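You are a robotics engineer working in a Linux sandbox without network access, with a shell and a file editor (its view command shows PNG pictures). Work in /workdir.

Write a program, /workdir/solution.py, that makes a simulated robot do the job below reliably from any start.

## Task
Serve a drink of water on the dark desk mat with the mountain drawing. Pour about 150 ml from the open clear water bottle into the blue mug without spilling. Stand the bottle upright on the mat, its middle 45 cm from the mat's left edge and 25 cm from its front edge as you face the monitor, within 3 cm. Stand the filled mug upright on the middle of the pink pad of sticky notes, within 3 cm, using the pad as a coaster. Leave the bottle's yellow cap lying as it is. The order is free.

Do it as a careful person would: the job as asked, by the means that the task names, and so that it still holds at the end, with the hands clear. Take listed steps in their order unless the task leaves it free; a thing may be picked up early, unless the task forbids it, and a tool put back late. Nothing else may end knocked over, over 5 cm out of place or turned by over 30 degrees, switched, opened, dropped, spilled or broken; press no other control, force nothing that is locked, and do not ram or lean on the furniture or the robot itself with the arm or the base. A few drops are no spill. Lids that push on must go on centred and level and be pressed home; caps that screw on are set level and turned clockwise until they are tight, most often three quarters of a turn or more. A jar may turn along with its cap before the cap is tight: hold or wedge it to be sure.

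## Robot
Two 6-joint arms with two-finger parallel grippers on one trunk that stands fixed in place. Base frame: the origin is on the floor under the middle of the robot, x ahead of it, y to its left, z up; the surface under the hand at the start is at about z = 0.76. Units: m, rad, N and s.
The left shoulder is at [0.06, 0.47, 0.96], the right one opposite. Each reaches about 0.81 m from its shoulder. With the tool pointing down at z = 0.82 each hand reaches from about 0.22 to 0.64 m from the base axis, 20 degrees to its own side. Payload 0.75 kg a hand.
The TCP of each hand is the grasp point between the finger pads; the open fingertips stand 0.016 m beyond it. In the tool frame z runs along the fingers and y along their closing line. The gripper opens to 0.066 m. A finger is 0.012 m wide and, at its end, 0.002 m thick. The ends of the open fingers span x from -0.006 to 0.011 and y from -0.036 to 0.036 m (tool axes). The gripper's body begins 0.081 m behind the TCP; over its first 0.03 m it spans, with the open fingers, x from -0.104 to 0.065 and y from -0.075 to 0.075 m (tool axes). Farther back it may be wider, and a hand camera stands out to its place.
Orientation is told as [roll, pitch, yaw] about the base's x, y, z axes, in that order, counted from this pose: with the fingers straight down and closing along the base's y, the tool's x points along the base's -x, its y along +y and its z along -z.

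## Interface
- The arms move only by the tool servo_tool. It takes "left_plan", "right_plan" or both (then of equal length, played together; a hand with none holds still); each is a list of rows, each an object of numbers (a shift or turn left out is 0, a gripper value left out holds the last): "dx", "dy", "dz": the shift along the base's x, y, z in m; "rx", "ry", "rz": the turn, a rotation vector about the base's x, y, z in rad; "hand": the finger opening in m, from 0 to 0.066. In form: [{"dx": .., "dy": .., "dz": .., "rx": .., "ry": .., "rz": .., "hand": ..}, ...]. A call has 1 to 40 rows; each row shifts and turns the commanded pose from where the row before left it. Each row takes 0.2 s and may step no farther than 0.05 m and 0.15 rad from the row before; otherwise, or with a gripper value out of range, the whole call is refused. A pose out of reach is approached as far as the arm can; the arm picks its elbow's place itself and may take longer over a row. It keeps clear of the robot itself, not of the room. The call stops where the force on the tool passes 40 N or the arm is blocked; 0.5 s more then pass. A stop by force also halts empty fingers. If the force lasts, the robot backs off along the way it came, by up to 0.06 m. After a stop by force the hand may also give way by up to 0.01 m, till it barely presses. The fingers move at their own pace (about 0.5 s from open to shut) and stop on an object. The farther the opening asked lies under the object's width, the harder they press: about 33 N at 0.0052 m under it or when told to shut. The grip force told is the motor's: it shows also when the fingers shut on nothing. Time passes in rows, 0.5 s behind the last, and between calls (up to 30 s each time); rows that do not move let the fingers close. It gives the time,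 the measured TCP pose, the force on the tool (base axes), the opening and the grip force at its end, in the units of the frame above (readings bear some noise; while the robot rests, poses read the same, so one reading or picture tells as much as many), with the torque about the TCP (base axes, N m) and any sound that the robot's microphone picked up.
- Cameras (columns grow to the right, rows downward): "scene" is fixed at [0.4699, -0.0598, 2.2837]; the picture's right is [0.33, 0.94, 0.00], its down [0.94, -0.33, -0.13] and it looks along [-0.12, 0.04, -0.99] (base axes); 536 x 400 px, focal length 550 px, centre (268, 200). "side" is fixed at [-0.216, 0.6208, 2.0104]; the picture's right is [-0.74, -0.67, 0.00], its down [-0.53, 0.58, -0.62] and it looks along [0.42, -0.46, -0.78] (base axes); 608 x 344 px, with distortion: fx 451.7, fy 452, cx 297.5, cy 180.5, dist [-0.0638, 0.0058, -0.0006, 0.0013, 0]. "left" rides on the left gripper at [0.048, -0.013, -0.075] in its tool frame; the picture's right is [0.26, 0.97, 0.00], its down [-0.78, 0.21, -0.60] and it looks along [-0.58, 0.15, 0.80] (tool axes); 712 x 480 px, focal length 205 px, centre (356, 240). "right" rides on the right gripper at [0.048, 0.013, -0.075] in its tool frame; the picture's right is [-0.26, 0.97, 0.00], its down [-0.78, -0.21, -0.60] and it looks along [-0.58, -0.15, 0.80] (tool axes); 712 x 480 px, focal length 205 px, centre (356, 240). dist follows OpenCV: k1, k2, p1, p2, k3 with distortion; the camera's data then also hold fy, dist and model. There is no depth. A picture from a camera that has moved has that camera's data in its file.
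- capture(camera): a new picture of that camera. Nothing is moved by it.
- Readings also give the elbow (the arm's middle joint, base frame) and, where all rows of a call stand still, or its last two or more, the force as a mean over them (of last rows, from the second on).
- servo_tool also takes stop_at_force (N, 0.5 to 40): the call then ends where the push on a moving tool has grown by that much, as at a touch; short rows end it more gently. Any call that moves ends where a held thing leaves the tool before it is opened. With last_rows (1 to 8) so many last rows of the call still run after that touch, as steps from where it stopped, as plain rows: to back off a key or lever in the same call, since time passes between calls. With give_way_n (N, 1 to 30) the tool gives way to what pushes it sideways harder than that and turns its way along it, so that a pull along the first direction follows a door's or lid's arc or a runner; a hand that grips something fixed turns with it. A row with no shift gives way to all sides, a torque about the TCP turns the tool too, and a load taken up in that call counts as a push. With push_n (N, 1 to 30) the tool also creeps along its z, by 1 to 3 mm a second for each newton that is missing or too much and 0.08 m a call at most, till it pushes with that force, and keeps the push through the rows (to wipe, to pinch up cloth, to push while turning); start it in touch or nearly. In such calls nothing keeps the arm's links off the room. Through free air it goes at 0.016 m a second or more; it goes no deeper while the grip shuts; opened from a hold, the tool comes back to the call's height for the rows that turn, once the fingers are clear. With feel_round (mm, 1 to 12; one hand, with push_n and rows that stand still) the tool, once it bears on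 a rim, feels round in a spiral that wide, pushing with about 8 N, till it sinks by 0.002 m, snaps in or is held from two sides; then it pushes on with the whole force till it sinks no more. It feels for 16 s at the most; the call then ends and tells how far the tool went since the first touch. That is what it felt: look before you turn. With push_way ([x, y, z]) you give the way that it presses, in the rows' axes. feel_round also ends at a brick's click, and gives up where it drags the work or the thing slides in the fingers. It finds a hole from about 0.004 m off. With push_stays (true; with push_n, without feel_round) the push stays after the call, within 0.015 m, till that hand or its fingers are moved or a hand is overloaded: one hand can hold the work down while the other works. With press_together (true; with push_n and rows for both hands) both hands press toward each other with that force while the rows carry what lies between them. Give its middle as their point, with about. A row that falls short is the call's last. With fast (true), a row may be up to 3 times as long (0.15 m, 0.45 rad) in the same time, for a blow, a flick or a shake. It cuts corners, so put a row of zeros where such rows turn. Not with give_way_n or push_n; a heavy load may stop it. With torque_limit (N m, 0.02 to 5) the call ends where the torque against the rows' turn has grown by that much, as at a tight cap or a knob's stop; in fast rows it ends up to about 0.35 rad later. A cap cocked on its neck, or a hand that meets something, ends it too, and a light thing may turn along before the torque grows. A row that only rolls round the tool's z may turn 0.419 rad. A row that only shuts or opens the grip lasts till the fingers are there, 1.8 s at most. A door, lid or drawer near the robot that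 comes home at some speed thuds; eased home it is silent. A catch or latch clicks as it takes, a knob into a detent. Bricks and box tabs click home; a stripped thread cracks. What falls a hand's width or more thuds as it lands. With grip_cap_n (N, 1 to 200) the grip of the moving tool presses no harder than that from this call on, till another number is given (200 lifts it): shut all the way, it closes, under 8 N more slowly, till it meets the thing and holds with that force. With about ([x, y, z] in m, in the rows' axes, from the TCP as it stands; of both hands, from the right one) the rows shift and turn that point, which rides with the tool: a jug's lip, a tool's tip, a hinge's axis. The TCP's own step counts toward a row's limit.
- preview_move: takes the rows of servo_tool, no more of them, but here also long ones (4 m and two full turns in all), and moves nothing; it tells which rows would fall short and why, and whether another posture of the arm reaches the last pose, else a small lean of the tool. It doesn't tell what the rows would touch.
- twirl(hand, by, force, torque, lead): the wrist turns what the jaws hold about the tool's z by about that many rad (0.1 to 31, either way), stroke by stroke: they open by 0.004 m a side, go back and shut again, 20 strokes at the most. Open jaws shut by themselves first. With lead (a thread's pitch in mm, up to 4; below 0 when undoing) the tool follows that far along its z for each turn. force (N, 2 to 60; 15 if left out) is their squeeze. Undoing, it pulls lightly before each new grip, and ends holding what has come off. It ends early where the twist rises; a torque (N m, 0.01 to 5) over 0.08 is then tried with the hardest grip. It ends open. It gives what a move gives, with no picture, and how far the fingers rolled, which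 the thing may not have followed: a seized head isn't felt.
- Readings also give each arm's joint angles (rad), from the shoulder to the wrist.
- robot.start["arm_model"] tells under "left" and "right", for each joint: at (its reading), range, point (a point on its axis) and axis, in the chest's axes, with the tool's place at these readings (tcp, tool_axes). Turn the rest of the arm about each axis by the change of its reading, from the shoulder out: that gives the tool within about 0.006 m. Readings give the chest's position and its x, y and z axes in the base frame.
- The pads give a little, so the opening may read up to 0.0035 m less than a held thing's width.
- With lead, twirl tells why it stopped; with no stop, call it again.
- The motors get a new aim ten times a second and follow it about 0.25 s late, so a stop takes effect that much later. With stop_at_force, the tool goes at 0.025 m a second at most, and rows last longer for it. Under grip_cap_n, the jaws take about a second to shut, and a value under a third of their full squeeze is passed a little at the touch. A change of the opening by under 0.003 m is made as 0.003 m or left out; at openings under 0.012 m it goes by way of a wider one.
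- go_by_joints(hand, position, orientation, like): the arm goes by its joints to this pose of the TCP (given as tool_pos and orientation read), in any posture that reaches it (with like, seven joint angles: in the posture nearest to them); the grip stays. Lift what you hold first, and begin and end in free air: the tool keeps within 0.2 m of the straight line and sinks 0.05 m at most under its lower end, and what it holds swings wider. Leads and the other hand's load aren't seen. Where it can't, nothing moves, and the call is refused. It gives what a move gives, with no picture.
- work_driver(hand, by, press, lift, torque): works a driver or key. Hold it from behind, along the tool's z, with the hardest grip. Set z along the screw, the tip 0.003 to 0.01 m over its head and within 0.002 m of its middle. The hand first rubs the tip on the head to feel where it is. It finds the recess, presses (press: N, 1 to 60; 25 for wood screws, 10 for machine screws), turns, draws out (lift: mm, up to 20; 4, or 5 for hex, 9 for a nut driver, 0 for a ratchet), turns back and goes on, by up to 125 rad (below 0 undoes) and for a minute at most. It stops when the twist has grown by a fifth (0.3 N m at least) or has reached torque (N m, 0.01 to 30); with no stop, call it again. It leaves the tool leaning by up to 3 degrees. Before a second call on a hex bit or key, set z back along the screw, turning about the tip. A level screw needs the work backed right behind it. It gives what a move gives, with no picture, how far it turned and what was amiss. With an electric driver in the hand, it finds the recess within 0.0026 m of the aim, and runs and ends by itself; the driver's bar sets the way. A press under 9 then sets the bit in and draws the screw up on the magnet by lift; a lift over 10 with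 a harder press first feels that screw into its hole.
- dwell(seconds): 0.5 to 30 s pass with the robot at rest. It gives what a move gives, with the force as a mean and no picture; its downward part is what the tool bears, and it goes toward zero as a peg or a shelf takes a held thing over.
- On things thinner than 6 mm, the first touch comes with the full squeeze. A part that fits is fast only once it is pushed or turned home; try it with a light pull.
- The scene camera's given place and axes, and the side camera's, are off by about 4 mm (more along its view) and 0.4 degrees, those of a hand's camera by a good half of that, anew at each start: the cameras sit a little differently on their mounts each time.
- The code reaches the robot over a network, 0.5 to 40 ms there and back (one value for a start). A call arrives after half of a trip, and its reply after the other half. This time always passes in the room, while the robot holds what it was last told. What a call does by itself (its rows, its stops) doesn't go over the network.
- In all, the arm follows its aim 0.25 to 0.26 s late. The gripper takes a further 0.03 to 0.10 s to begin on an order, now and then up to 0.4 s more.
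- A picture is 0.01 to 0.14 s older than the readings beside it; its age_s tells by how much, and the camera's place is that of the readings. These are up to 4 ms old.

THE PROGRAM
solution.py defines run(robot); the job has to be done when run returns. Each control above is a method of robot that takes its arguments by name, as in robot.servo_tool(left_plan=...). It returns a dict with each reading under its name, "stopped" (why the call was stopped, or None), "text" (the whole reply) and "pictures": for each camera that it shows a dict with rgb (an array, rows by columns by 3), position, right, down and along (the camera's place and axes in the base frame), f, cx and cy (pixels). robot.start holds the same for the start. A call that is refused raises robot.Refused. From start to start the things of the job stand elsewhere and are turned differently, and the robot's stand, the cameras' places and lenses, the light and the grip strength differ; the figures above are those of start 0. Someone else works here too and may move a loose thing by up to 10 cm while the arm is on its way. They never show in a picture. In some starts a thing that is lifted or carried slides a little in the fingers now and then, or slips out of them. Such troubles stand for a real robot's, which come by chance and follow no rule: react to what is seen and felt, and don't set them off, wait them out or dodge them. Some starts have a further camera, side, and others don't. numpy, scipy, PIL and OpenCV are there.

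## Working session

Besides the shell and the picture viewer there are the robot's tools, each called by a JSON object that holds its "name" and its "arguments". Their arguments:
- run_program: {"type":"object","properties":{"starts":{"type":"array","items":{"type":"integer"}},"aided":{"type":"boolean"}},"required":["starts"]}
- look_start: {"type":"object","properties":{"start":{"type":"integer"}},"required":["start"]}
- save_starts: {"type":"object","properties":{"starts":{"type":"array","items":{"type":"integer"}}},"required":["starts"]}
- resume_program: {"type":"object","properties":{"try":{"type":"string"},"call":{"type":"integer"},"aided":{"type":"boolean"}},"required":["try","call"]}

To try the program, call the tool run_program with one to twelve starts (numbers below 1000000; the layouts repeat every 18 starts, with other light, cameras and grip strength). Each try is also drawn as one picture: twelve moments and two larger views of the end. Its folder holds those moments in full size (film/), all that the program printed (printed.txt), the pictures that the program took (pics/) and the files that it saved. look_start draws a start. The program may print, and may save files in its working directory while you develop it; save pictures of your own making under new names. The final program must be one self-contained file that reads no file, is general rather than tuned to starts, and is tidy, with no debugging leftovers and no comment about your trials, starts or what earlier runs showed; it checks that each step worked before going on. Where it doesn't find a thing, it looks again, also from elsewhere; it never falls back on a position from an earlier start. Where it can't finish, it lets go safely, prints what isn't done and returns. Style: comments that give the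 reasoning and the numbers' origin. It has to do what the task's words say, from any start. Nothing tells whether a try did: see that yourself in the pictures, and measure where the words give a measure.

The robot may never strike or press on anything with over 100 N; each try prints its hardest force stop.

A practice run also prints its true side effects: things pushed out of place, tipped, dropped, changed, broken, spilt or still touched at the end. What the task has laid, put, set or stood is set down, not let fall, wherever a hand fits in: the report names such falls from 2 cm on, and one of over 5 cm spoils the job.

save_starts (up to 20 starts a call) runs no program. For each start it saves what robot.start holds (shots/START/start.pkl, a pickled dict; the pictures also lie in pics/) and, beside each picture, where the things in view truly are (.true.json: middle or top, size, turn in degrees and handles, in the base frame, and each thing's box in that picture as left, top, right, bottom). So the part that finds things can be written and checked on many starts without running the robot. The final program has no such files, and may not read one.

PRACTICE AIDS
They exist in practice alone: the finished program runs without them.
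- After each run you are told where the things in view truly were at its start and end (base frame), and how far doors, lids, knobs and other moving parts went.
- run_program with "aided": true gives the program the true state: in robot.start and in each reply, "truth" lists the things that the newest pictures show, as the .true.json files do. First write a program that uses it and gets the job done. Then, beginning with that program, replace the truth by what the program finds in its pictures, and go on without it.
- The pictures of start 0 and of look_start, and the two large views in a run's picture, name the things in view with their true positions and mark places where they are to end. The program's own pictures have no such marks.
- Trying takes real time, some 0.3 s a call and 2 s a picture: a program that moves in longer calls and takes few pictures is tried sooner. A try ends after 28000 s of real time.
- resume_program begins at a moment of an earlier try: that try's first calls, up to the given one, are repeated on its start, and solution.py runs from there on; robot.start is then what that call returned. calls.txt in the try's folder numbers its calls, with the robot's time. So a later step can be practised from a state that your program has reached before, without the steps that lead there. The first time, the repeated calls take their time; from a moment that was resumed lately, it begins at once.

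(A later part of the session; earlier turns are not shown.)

```bash
cd /workdir; ls -la . src dev runs; cat src/p1_vision.py
```

```text
.:
total 52
drwxr-xr-x  9 agent agent  4096 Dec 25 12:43 .
drwxr-xr-x 22 root  root   4096 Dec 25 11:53 ..
drwxr-xr-x  2 agent agent  4096 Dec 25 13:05 dev
drwxr-xr-x  2 agent agent  4096 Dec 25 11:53 pics
drwxr-xr-x  6 agent agent  4096 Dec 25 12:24 runs
drwxr-xr-x 20 agent agent  4096 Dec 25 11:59 shots
-rw-r--r--  1 agent agent 12099 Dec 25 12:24 solution.py
drwxr-xr-x  2 agent agent  4096 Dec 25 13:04 src
drwxr-xr-x  3 agent agent  4096 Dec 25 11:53 start0
-rw-r--r--  1 agent agent   853 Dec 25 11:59 summ.py
drwxr-xr-x  2 agent agent  4096 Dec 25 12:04 v

dev:
total 180
drwxr-xr-x 2 agent agent  4096 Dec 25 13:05 .
drwxr-xr-x 9 agent agent  4096 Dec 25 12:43 ..
-rw-r--r-- 1 agent agent  3073 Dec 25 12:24 arm.py
-rw-r--r-- 1 agent agent   695 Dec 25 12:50 b1.py
-rw-r--r-- 1 agent agent  3778 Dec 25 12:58 b2.py
-rw-r--r-- 1 agent agent  1655 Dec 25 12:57 b3.py
-rw-r--r-- 1 agent agent   830 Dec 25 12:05 common.py
-rw-r--r-- 1 agent agent  2491 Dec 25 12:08 e2.py
-rw-r--r-- 1 agent agent  4728 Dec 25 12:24 e3.py
-rw-r--r-- 1 agent agent   480 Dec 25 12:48 f1.py
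-rw-r--r-- 1 agent agent  2573 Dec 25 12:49 f2.py
-rw-r--r-- 1 agent agent  1240 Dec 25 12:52 j1.py
-rw-r--r-- 1 agent agent   737 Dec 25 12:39 kin.py
-rw-r--r-- 1 agent agent 46835 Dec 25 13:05 lib.py
-rw-r--r-- 1 agent agent   503 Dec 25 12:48 m1.py
-rw-r--r-- 1 agent agent  1058 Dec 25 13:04 p1.py
-rw-r--r-- 1 agent agent  1489 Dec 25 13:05 p2.py
-rw-r--r-- 1 agent agent  4298 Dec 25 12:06 reg.py
-rw-r--r-- 1 agent agent  1086 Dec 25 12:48 s1.py
-rw-r--r-- 1 agent agent   460 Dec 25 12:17 show.py
-rw-r--r-- 1 agent agent  1041 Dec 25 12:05 t1.py
-rw-r--r-- 1 agent agent   973 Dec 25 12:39 t10.py
-rw-r--r-- 1 agent agent   591 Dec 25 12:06 t2.py
-rw-r--r-- 1 agent agent  1288 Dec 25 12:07 t3.py
-rw-r--r-- 1 agent agent   492 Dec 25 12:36 t4.py
-rw-r--r-- 1 agent agent  2283 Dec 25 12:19 t5.py
-rw-r--r-- 1 agent agent   290 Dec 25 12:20 t6.py
-rw-r--r-- 1 agent agent  2278 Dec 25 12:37 t7.py
-rw-r--r-- 1 agent agent   940 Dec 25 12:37 t8.py
-rw-r--r-- 1 agent agent  2104 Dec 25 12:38 t9.py
-rw-r--r-- 1 agent agent   676 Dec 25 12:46 v1.py
-rw-r--r-- 1 agent agent  1631 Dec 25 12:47 w1.py

runs:
total 24
drwxr-xr-x 6 agent agent 4096 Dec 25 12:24 .
drwxr-xr-x 9 agent agent 4096 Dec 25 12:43 ..
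drwxr-xr-x 4 agent agent 4096 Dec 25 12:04 002_start0
drwxr-xr-x 4 agent agent 4096 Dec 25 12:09 003_start5
drwxr-xr-x 4 agent agent 4096 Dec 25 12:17 004_start5
drwxr-xr-x 4 agent agent 4096 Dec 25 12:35 005_start0

src:
total 60
drwxr-xr-x 2 agent agent  4096 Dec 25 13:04 .
drwxr-xr-x 9 agent agent  4096 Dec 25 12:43 ..
-rw-r--r-- 1 agent agent 25524 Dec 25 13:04 p1_vision.py
-rw-r--r-- 1 agent agent 21311 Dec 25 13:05 p2_plan.py
"""Serve a drink of water on the desk mat.

The right hand takes the bottle from the side and pours by rolling its wrist, while the left
hand's camera watches the bottle's mouth and the water level. The mug is too wide for the
jaws, so it is carried by its wall, one finger inside.

The arms' readings are degrees and millimetres off. All places are therefore reckoned in a
map, the overhead picture of the mat, and a hand finds its true pose by matching its own
picture of the mat's drawing against that map.

Units are m and rad. A pose is a pair (TCP position, matrix whose columns are the tool axes).
"""
import copy
from dataclasses import dataclass, replace

import cv2
import numpy as np
from scipy.optimize import least_squares
from scipy.spatial.transform import Rotation

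# ---------------------------------------------------------------------------------------------
# The things. Sizes were measured in calibrated pictures; heights count from a thing's foot.
# ---------------------------------------------------------------------------------------------
MAT_Z = 0.763                        # the desk at 0.76, plus 3 mm of mat
MAT_HALF = np.array([0.199, 0.449])  # half depth, half width
PAD_HALF, PAD_H = 0.038, 0.010
CAP_R, CAP_H = 0.016, 0.013
MUG_R, MUG_H = 0.039, 0.095
MUG_BORE, MUG_FLOOR = 0.0345, 0.007  # inner radius, height of the inner floor
HANDLE_OUT = 0.077                   # from the mug's axis to the outside of its handle
BOTTLE_R, BOTTLE_H = 0.032, 0.213
LABEL_LOW, LABEL_TOP = 0.0625, 0.112  # the label has a green stripe along both edges:
WHITE_LOW, WHITE_TOP = 0.0662, 0.1105  # it is white between these heights
RING_R, RING_Z = 0.0148, 0.2005      # the yellow ring that the cap left on the neck
MOUTH_R = 0.012

# What the task asks for.
DRINK_ML = 150.0
BOTTLE_FROM_LEFT, BOTTLE_FROM_FRONT = 0.45, 0.25

UP = np.array([0.0, 0.0, 1.0])
deg = np.radians


def heading(angle):
    """Level unit vector(s) at this angle from the base's x."""
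    angle = np.asarray(angle, float)
    return np.stack([np.cos(angle), np.sin(angle), np.zeros_like(angle)], -1)


def bearing(vector):
    return np.arctan2(vector[..., 1], vector[..., 0])


def wrap(angle):
    return (angle + np.pi) % (2 * np.pi) - np.pi


def level_distance(a, b):
    return np.linalg.norm((np.asarray(a) - b)[..., :2], axis=-1)


def unit(vector):
    return vector / np.linalg.norm(vector, axis=-1, keepdims=True)


def turn(rotvec):
    return Rotation.from_rotvec(rotvec).as_matrix()


def turn_between(old, new):
    return Rotation.from_matrix(new @ old.T).as_rotvec()


def grid(centre, half, z, cell):
    """Points on a level rectangle; the first index runs along x, the second along y."""
    half = np.broadcast_to(half, 2)
    x, y = (c + np.arange(-h, h + cell / 2, cell) for c, h in zip(centre[:2], half))
    return np.stack(np.broadcast_arrays(x[:, None], y[None, :], z), -1)


def climb(score, start, spread, rounds=14, count=240):
    """Maximise score(rows of parameters) by the cross-entropy method, which needs no smooth
    slope and so suits scores read off pictures. Returns the best parameters and their score."""
    rng = np.random.default_rng(0)
    best = mean = np.asarray(start, float)
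    cov = np.diag(np.square(spread))
    for _ in range(rounds):
        tries = np.vstack([best, rng.multivariate_normal(mean, cov, count, method="cholesky")])
        scores = score(tries)
        top = tries[np.argsort(-scores)[:count // 10]]
        best, mean, cov = top[0], top.mean(0), 0.3 * cov + 0.7 * np.cov(top.T)
    return best, float(scores.max())


# ---------------------------------------------------------------------------------------------
# Pictures
# ---------------------------------------------------------------------------------------------
class View:
    """A picture with its camera's pose, and the colour cues drawn from it."""

    def __init__(self, picture):
        self.pos = np.array(picture["position"], float)
        axes = np.array([picture["right"], picture["down"], picture["along"]], float).T
        self.axes = Rotation.from_matrix(axes).as_matrix()
        self.f = float(picture["f"])
        self.centre = np.array([picture["cx"], picture["cy"]]) - 0.5  # in pixel indices
        self.rgb = np.asarray(picture["rgb"], np.float32)
        r, g, b = cv2.split(cv2.GaussianBlur(self.rgb, (0, 0), 0.6))
        # Cues are ratios, so that brightness drops out; the added 20 tames the grain in dark
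        # parts. Each ramp runs from what the mat or the wood may show under a colour cast
        # up to what the thing itself shows.
        ramp = lambda value, low, high: np.clip((value - low) / (high - low), 0, 1)
        self.blue = ramp((b - (r + g) / 2) / (b + 20), 0.30, 0.42)
        self.pink = ramp((np.minimum(r, b) - g) / (g + 20), 0.04, 0.12)
        self.green = ramp((g - np.maximum(r, b)) / (g + 20), 0.0, 0.20)
        self.yellow = ramp((np.minimum(r, g) - b) / (r + 20), -0.05, 0.50)
        self.warm = np.clip((r - b) / (r + b + 20) / 0.25, -1, 1)  # wood +, mat -
        self.red = np.log(r + 20)  # in red, white stands out against both the mat and the mug
        self.tones = np.log(cv2.merge([r, g, b]) + 10)

    def placed(self, pos, axes):
        other = copy.copy(self)
        other.pos, other.axes = pos, axes
        return other

    def moved(self, shift, rotation):
        return self.placed(self.pos + shift, rotation @ self.axes)

    def project(self, points):
        local = (points - self.pos) @ self.axes
        return local[..., :2] / np.maximum(local[..., 2:], 1e-4) * self.f + self.centre

    def on_level(self, pixels, z):
        """Where the rays through these pixels come down to height z."""
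        flat = (pixels - self.centre) / self.f
        rays = np.concatenate([flat, np.ones_like(flat[..., :1])], -1) @ self.axes.T
        return self.pos + rays * (z - self.pos[2]) / np.minimum(rays[..., 2:], -1e-3)

    def sees(self, points, border=2):
        pixels = self.project(points)
        size = np.array(self.rgb.shape[1::-1]) - 1
        return np.all((pixels > border) & (pixels < size - border), -1)

    def read(self, image, points):
        """The image's values where these points show; the border's value beyond it."""
        pixels = np.clip(self.project(points), -10, 5000).astype(np.float32)
        values = cv2.remap(image, pixels.reshape(len(points), -1, 2), None, cv2.INTER_LINEAR,
                           borderMode=cv2.BORDER_REPLICATE)
        return values.reshape(points.shape[:-1] + image.shape[2:])

    def excess(self, cue):
        """A measure for rows of points: how much more of the cue shows at on than at off."""
        return lambda on, off: self.read(cue, on).mean(1) - self.read(cue, off).mean(1)

    def contrast(self, on, off):
        """A measure for edges against any background: how unlike in colour the pairs of points
        are. The root makes many weak steps count for more than a few strong ones."""
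        steps = self.read(self.tones, on) - self.read(self.tones, off)
        return np.sqrt(np.linalg.norm(steps, axis=-1)).mean(1)


def outline(half, inset, count):
    """Points along a rectangle's four sides, this far inside, short of the corners."""
    hx, hy = np.broadcast_to(half, 2)
    run, zero = np.linspace(-0.9, 0.9, count), np.zeros(count)
    sides = [(run * hx, zero + s * (hy - inset)) for s in (1, -1)]
    sides += [(zero + s * (hx - inset), run * hy) for s in (1, -1)]
    return np.vstack([np.stack([x, y, zero], -1) for x, y in sides])


def laid_out(points, tries, z):
    """Flat points shifted and turned by each row (x, y, yaw) of tries."""
    x, y, yaw = tries.T[:, :, None]
    return np.stack(np.broadcast_arrays(x + points[:, 0] * np.cos(yaw) - points[:, 1] * np.sin(yaw),
                                        y + points[:, 0] * np.sin(yaw) + points[:, 1] * np.cos(yaw),
                                        z), -1)


def find_mat(view):
    """Find the rectangle of the mat's size that is dark blue inside and has wood along its
    edges; edges that are hidden just do not count. The mat's known size also tells the camera's
    true height. Returns the mat's middle and yaw and the error of that height, or None."""
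    cell = 0.004
    points = grid((0.4, 0.0), (0.5, 1.0), MAT_Z, cell)
    warm = view.read(view.warm, points) * view.sees(points)
    size = lambda grow: tuple(int(n) | 1 for n in (2 * (MAT_HALF + grow) / cell)[::-1])
    total = lambda grow: cv2.boxFilter(warm, -1, size(grow), normalize=False,
                                       borderType=cv2.BORDER_CONSTANT)
    rough = total(0.012) - 2 * total(0.0) + 0.9 * total(-0.012)
    start = points[np.unravel_index(rough.argmax(), rough.shape)]

    def score(tries):
        z = MAT_Z - tries[:, 3:]  # a higher camera sees what a lower mat would show
        inner, outer = (laid_out(outline(MAT_HALF, s, 60), tries[:, :3], z) for s in (0.002, -0.002))
        step = view.read(view.red, outer) - view.read(view.red, inner)
        woody = view.read(view.warm, outer) > view.read(view.warm, inner) + 0.3
        return np.mean(step * woody * view.sees(outer), 1) - 0.005 * (tries[:, 3] / 0.02) ** 2

    best, quality = climb(score, (*start[:2], 0, 0), (0.008, 0.008, 0.015, 0.015), 20, 400)
    return (np.array([best[0], best[1], MAT_Z]), best[2], best[3]) if quality > 0.15 else None


class MatMap:
    """The overhead picture of the mat, laid flat, against which hand pictures are matched."""
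    CELL = 0.002  # about one overhead pixel
    HALF = 12     # patches are 5 cm wide, which takes in a tree or two waves

    def __init__(self, view, middle):
        self.points = grid(middle, MAT_HALF, MAT_Z, self.CELL)
        self.image = self.flatten(view)
        seen, n = view.sees(self.points), self.HALF
        rows, columns = (range(n, size - n, 10) for size in self.image.shape)
        self.patches = [(i, j) for i in rows for j in columns
                        if seen[i - n:i + n + 1, j - n:j + n + 1].all()
                        and self.image[i - n:i + n + 1, j - n:j + n + 1].std() > 10]

    def flatten(self, view):
        return cv2.GaussianBlur(view.read(view.rgb, self.points)[..., 1], (0, 0), 0.8)

    def correlate(self, view, reach):
        """Middles of the patches in view, and how well each fits when slid up to reach cells."""
        flat = np.pad(self.flatten(view), reach, mode="edge")
        n, middles, fits = self.HALF, [], []
        for i, j in self.patches:
            ray = self.points[i, j] - view.pos
            smear = ray @ ray / abs(ray[2]) / view.f  # a pixel's length on the mat
            if smear < 0.012 and view.sees(self.points[i, j], 6):
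                middles.append(self.points[i, j])
                fits.append(cv2.matchTemplate(
                    flat[i - n:i + n + 1 + 2 * reach, j - n:j + n + 1 + 2 * reach],
                    self.image[i - n:i + n + 1, j - n:j + n + 1], cv2.TM_CCOEFF_NORMED))
        return np.array(middles), np.nan_to_num(np.array(fits))

    def rough_turn(self, view, span):
        """The turn of the camera, within span degrees, that makes the most patches fit. All
        patches vote together because the waves and trees look alike one by one."""
        reach = 36
        middles, fits = self.correlate(view, reach)
        if len(middles) == 0:
            return np.zeros(3)
        fits = np.array([cv2.dilate(np.clip(fit, 0, 1) ** 3, np.ones((5, 5))) for fit in fits])
        steps = deg(np.arange(-span, span + 1.0))
        turns = np.stack(np.meshgrid(steps, steps, steps), -1).reshape(-1, 3)
        rays = (middles - view.pos) @ turn(turns)
        landed = view.pos + rays * (MAT_Z - view.pos[2]) / np.minimum(rays[..., 2:], -1e-3)
        slid = np.clip(np.round((landed - middles)[..., :2] / self.CELL) + reach, 0, 2 * reach)
        slid = slid.astype(int)
        return turns[fits[np.arange(len(middles)), slid[..., 0], slid[..., 1]].sum(1).argmax()]

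    def matches(self, view, reach):
        """Map points, the pixels where they show, and 2 x 2 weights from the sharpness of each
        match: a patch with one straight line says nothing about sliding along it."""
        points, found, weights = [], [], []
        for middle, fit in zip(*self.correlate(view, reach)):
            i, j = np.unravel_index(fit.argmax(), fit.shape)
            if fit[i, j] < 0.75 or not (0 < i < 2 * reach and 0 < j < 2 * reach):
                continue
            n = fit[i - 1:i + 2, j - 1:j + 2].astype(float)
            slope = np.array([n[2, 1] - n[0, 1], n[1, 2] - n[1, 0]]) / 2
            mixed = (n[2, 2] + n[0, 0] - n[0, 2] - n[2, 0]) / 4
            bend = -np.array([[n[2, 1] + n[0, 1] - 2 * n[1, 1], mixed],
                              [mixed, n[1, 2] + n[1, 0] - 2 * n[1, 1]]])
            sharp, ways = np.linalg.eigh(bend)
            sharp = np.maximum(sharp, 1e-3)
            slide = np.array([i, j]) - reach + np.clip(ways @ (ways.T @ slope / sharp), -1, 1)
            points.append(middle)
            found.append(middle + np.r_[slide * self.CELL, 0])
            weights.append((ways * np.sqrt(sharp / 0.1)).T)
        return np.array(points), view.project(np.reshape(found, (-1, 3))), np.array(weights)

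    def locate(self, view, span):
        """The view with its camera's true pose, or None if too little of the drawing shows."""
        change = np.r_[0, 0, 0, self.rough_turn(view, span)]
        for reach in (8, 5, 3, 3):
            points, pixels, weights = self.matches(view.moved(change[:3], turn(change[3:])), reach)
            if len(points) < 20:
                return None

            def misfit(x):
                # Matches are good to 0.7 mm; the last terms keep a poor view from running off.
                off = (view.moved(x[:3], turn(x[3:])).on_level(pixels, MAT_Z) - points)[:, :2]
                return np.r_[np.einsum("nij,nj->ni", weights, off).ravel() / 0.0007,
                             x[:3] / 0.02, x[3:] / 0.1]

            result = least_squares(misfit, change, loss="cauchy", x_scale=0.01)
            change = result.x
        agreeing = np.sum(np.linalg.norm(result.fun[:-6].reshape(-1, 2), axis=1) < 2)
        return view.moved(change[:3], turn(change[3:])) if agreeing >= 20 else None


# ---------------------------------------------------------------------------------------------
# Finding the things. Each finder searches a rectangle (centre, half sizes) in any view and
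# returns a foot point with a quality, for the caller to judge.
# ---------------------------------------------------------------------------------------------
CELL = 0.002


def ring_mean(image, inner, outer):
    """At each cell of a flat image, its mean between these radii around that cell."""
    n = int(outer / CELL) + 1
    radius = np.hypot(*np.mgrid[-n:n + 1, -n:n + 1]) * CELL
    kernel = np.clip(np.minimum(radius - inner, outer - radius) / CELL + 0.5, 0, 1)
    return cv2.filter2D(image, -1, (kernel / kernel.sum()).astype(np.float32),
                        borderType=cv2.BORDER_REPLICATE)


def flat_cue(view, cue, centre, half, height):
    """A cue laid flat at this height over the mat, 6 cm beyond the rectangle all round."""
    points = grid(centre, np.asarray(half) + 0.06, MAT_Z + height, CELL)
    return view.read(cue, points) * view.sees(points).astype(np.float32)


def peak(score, centre, half):
    """The best place within the rectangle of a score made from flat cues."""
    points = grid(centre, np.asarray(half) + 0.06, MAT_Z, CELL)
    score = np.where(np.all(np.abs(points - centre)[..., :2] <= half, -1), score, -np.inf)
    return points[np.unravel_index(score.argmax(), score.shape)], float(score.max())


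def find_pad(view, centre, half):
    """The quality is the share of the pad's border that shows; with the mug on it, corners do."""
    pink = flat_cue(view, view.pink, centre, half, PAD_H)
    start, _ = peak(ring_mean(pink, -1, PAD_HALF * 1.3), centre, half)
    inside = grid((0, 0), PAD_HALF - 0.004, 0, 0.0068).reshape(-1, 3)

    def score(tries):
        share = lambda points: view.read(view.pink, laid_out(points, tries, MAT_Z + PAD_H)).mean(1)
        border = share(outline(PAD_HALF, 0.002, 14)) - share(outline(PAD_HALF, -0.003, 14))
        return (border + share(inside)) / 2

    best, quality = max((climb(score, (start[0], start[1], yaw), (0.01, 0.01, 0.3))
                         for yaw in deg([0, 30, 60])), key=lambda fit: fit[1])
    return np.array([best[0], best[1], MAT_Z]), quality


def find_cap(view, centre, half):
    """A full yellow disc, unlike the ring on the bottle's neck."""
    yellow = flat_cue(view, view.yellow, centre, half, CAP_H)
    return peak(ring_mean(yellow, -1, CAP_R * 0.75) - ring_mean(yellow, 0.022, 0.028), centre, half)


def find_bottle(view, centre, half):
    """The bottle is clear, so look for its yellow ring, at the height that it has when upright."""
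    yellow = flat_cue(view, view.yellow, centre, half, RING_Z)
    inside = ring_mean(yellow, -1, 0.008)
    outside = ring_mean(yellow, RING_R + 0.005, RING_R + 0.009)
    ring = ring_mean(yellow, RING_R - 0.002, RING_R + 0.002)
    return peak(ring - (np.maximum(inside, outside) + outside) / 2, centre, half)


def find_mug(view, centre, half, base):
    """A white rim of the right size, with blue nearby; base is the height that it stands on."""
    red = flat_cue(view, view.red, centre, half, base + MUG_H)
    blue = flat_cue(view, view.blue, centre, half, base + MUG_H)
    rim = ring_mean(red, MUG_R - 0.004, MUG_R - 0.001) - ring_mean(red, MUG_R + 0.002, MUG_R + 0.005)
    # Seen from straight above, the handle's 3 % of the surround is all the blue there is.
    near_blue = np.clip(ring_mean(blue, MUG_R, MUG_R + 0.025) / 0.03, 0, 1)
    foot, quality = peak(rim * near_blue - ring_mean(blue, -1, MUG_R - 0.01), centre, half)
    return foot + base * UP, quality


def fit_rim(view, foot, free_height=False):
    """Refine the mug's foot from the outer edge of its white rim. With free_height the rim's
    size gives the distance too. The quality is the share of the rim that fits to 0.8 mm."""
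    top = foot + MUG_H * UP
    ways = heading(np.linspace(0, 2 * np.pi, 120, endpoint=False))
    for span in (0.006, 0.003, 0.002):
        radii = MUG_R + np.linspace(-span, span, 41)
        points = top + ways[:, None] * radii[:, None]
        drop = -np.gradient(cv2.blur(np.exp(view.read(view.red, points)), (5, 1)), axis=1)
        pixels = view.project(points[np.arange(len(ways)), drop.argmax(1)])

        def misfit(x, z=top[2]):
            radius = level_distance(view.on_level(pixels, x[2]), x)
            return np.r_[(radius - MUG_R) / 0.0003, (x[2] - z) / (0.01 if free_height else 1e-5)]

        result = least_squares(misfit, top, loss="cauchy", x_scale=0.001)
        top = result.x
    return top - MUG_H * UP, float(np.mean(np.abs(result.fun[:-1]) * 0.0003 < 0.0008))


def find_handle(view, foot):
    """The bearing of the mug's handle. Parts that would show against the mug's own body say
    nothing, so a handle hidden behind it wins by all other bearings showing no blue."""
    angles = deg(np.arange(0, 360, 3))
    arc = deg(np.linspace(-65, 65, 15))  # the handle is a half loop, from 25 to 85 mm high
    out, height = MUG_R + 0.032 * np.cos(arc), 0.055 + 0.027 * np.sin(arc)
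    points = foot + heading(angles)[:, None] * out[:, None] + height[:, None] * UP
    pixels = view.project(points)
    off_axis = np.min([level_distance(view.on_level(pixels, foot[2] + z), foot)
                       for z in np.linspace(0, MUG_H, 20)], 0)
    telling = (off_axis > MUG_R + 0.003) & view.sees(points)
    votes = np.sum((view.read(view.blue, points) - 0.3) * telling, 1)
    return angles[np.argmax(sum(np.roll(votes, k) for k in range(-2, 3)))]


# ---------------------------------------------------------------------------------------------
# Close looks with the hands' cameras. A thing's pose is here a pair (foot, axis).
# ---------------------------------------------------------------------------------------------
def mount_error(views):
    """How far a hand's camera sits from its told place. The views, placed in the tool frame,
    show the open fingers, whose outline is known; 2 mm matter when the bottle has 1.5 to spare."""
    edges = np.array([[(-0.0027, 0.0331, 0.0075), (-0.0200, 0.0378, -0.0395)],   # along the pad
                      [(0.0105, 0.0377, 0.0085), (0.0161, 0.0520, -0.0215)]])    # along the back
    points = np.vstack([np.linspace(*edge, 30) for edge in edges])
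    across = np.repeat([(0, -0.0005, 0), (0.0004, 0.0003, 0)], 30, axis=0)
    points, across = (np.vstack([part, part * [1, -1, 1]]) for part in (points, across))

    def score(shifts):
        at = points - shifts[:, None]
        contrast = np.mean([view.contrast(at + across, at - across) for view in views], 0)
        return contrast - 0.004 * np.sum((shifts / 0.002) ** 2, 1)

    return climb(score, np.zeros(3), np.full(3, 0.002))[0]


def on_thing(view, thing, angle, radius, height):
    """Points in cylinder coordinates about a thing's axis; angle 0 faces the camera."""
    foot, axis = thing
    side = unit(np.cross(axis, view.pos - foot))
    angle, radius, height = (v.reshape(-1, 1) for v in np.broadcast_arrays(angle, radius, height))
    return foot + radius * (np.cos(angle) * np.cross(side, axis) + np.sin(angle) * side) + height * axis


def fit_marks(measure, thing, on, off, shift, tilt):
    """Shift and tilt a thing, by about the given amounts, until its points on and off give the
    highest measure. Returns its pose and that measure."""
    foot, axis = thing
    pivot = foot + axis * (np.mean(on - foot, 0) @ axis)
    hinges = np.linalg.svd(axis[None])[2][1:]
    spread = np.r_[np.broadcast_to(shift, 3), tilt, tilt] + 1e-6

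    def score(tries):
        turned = turn(tries[:, 3:] @ hinges).transpose(0, 2, 1)
        placed = (pivot + tries[:, None, :3] + (points - pivot) @ turned for points in (on, off))
        return measure(*placed) - 0.002 * np.sum((tries / spread) ** 2, 1)

    best, quality = climb(score, np.zeros(5), spread, 16, 400)
    rotation = turn(best[3:] @ hinges)
    return (pivot + best[:3] + rotation @ (foot - pivot), rotation @ axis), quality


def fit_label(view, bottle, shift, tilt):
    """The bottle's pose from its label. The green stripes catch it and give the quality; the
    stripes' edges and the label's flanks then settle it."""
    def marks(step):
        distance = np.linalg.norm(np.cross(view.pos - bottle[0], bottle[1]))
        flank = np.arccos(min(BOTTLE_R / distance, 0.9))  # where the wall turns out of sight
        arc = np.linspace(-0.85, 0.85, 24) * flank
        edges = np.array([[LABEL_LOW + step], [WHITE_LOW - step], [WHITE_TOP + step / 2]])
        upward = np.linspace(LABEL_LOW + 0.001, 0.076, 16)  # the fingers cover the flanks above
        return np.vstack([on_thing(view, bottle, arc, BOTTLE_R, edges),
                          on_thing(view, bottle, [[-flank], [flank]], BOTTLE_R - step, upward)])

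    def measure(on, off):
        stripes = slice(0, 72)
        return view.excess(view.green)(on[:, stripes], off[:, stripes]) + view.contrast(on, off)

    for step, share in ((0.0017, 1.0), (0.0012, 0.5), (0.0006, 0.2)):
        bottle, _ = fit_marks(measure, bottle, marks(step), marks(-step), np.multiply(shift, share), tilt * share)
    return bottle, view.excess(view.green)(marks(0.0017)[None, :72], marks(-0.0017)[None, :72])[0]


def fit_ring(view, bottle):
    """Shift the tilted bottle to where its yellow ring shows."""
    around = np.linspace(0, 2 * np.pi, 40, endpoint=False)
    on = on_thing(view, bottle, around, RING_R, RING_Z)
    off = on_thing(view, bottle, around, RING_R + np.array([[-0.005], [0.004]]), RING_Z)
    return fit_marks(view.excess(view.yellow), bottle, on, off, 0.006, 0.0)


def fit_held_mug(view, mug):
    """The pose of the mug in the fingers, from the outer edge of its rim."""
    around = np.linspace(0, 2 * np.pi, 90, endpoint=False)
    for inset, shift, tilt in ((0.002, 0.004, 0.1), (0.0007, 0.0015, 0.03)):
        on, off = (on_thing(view, mug, around, MUG_R - step, MUG_H) for step in (inset, -inset))
        mug, quality = fit_marks(view.excess(view.red), mug, on, off, shift, tilt)
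    return mug, quality


def water_in_mug(view, foot):
    """Millilitres in the mug, or None while no water line shows. Water tints the white wall
    behind it blue-green by about 7 %, so the far wall is unrolled and searched for a level
    step in tint. The median around the wall ignores the stream and the bottle's mouth."""
    cell, band = 0.0005, 10
    heights = np.arange(MUG_FLOOR - 0.004, MUG_H, cell)
    ways = heading(bearing(foot - view.pos) + deg(np.arange(-70, 71, 2)))
    wall = foot + ways * MUG_BORE + heights[:, None, None] * UP
    in_sight = level_distance(view.on_level(view.project(wall), foot[2] + MUG_H), foot) < MUG_BORE - 0.001
    in_sight |= heights[:, None] > MUG_H - 0.01
    r, g, b = cv2.split(cv2.blur(view.read(view.rgb, wall), (3, 1)) + 5)
    total = np.cumsum(np.log((g + b) / 2 / r), 0)
    steps = (2 * total[band:-band] - total[:-2 * band] - total[2 * band:]) / band
    steps = np.array([np.median(row[seen]) if seen.sum() > 15 else 0.0
                      for row, seen in zip(steps, in_sight[:-2 * band])])
    best = steps.argmax()
    depth = heights[best + band] + cell / 2 - MUG_FLOOR
    return np.pi * MUG_BORE ** 2 * depth * 1e6, steps[best]
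```

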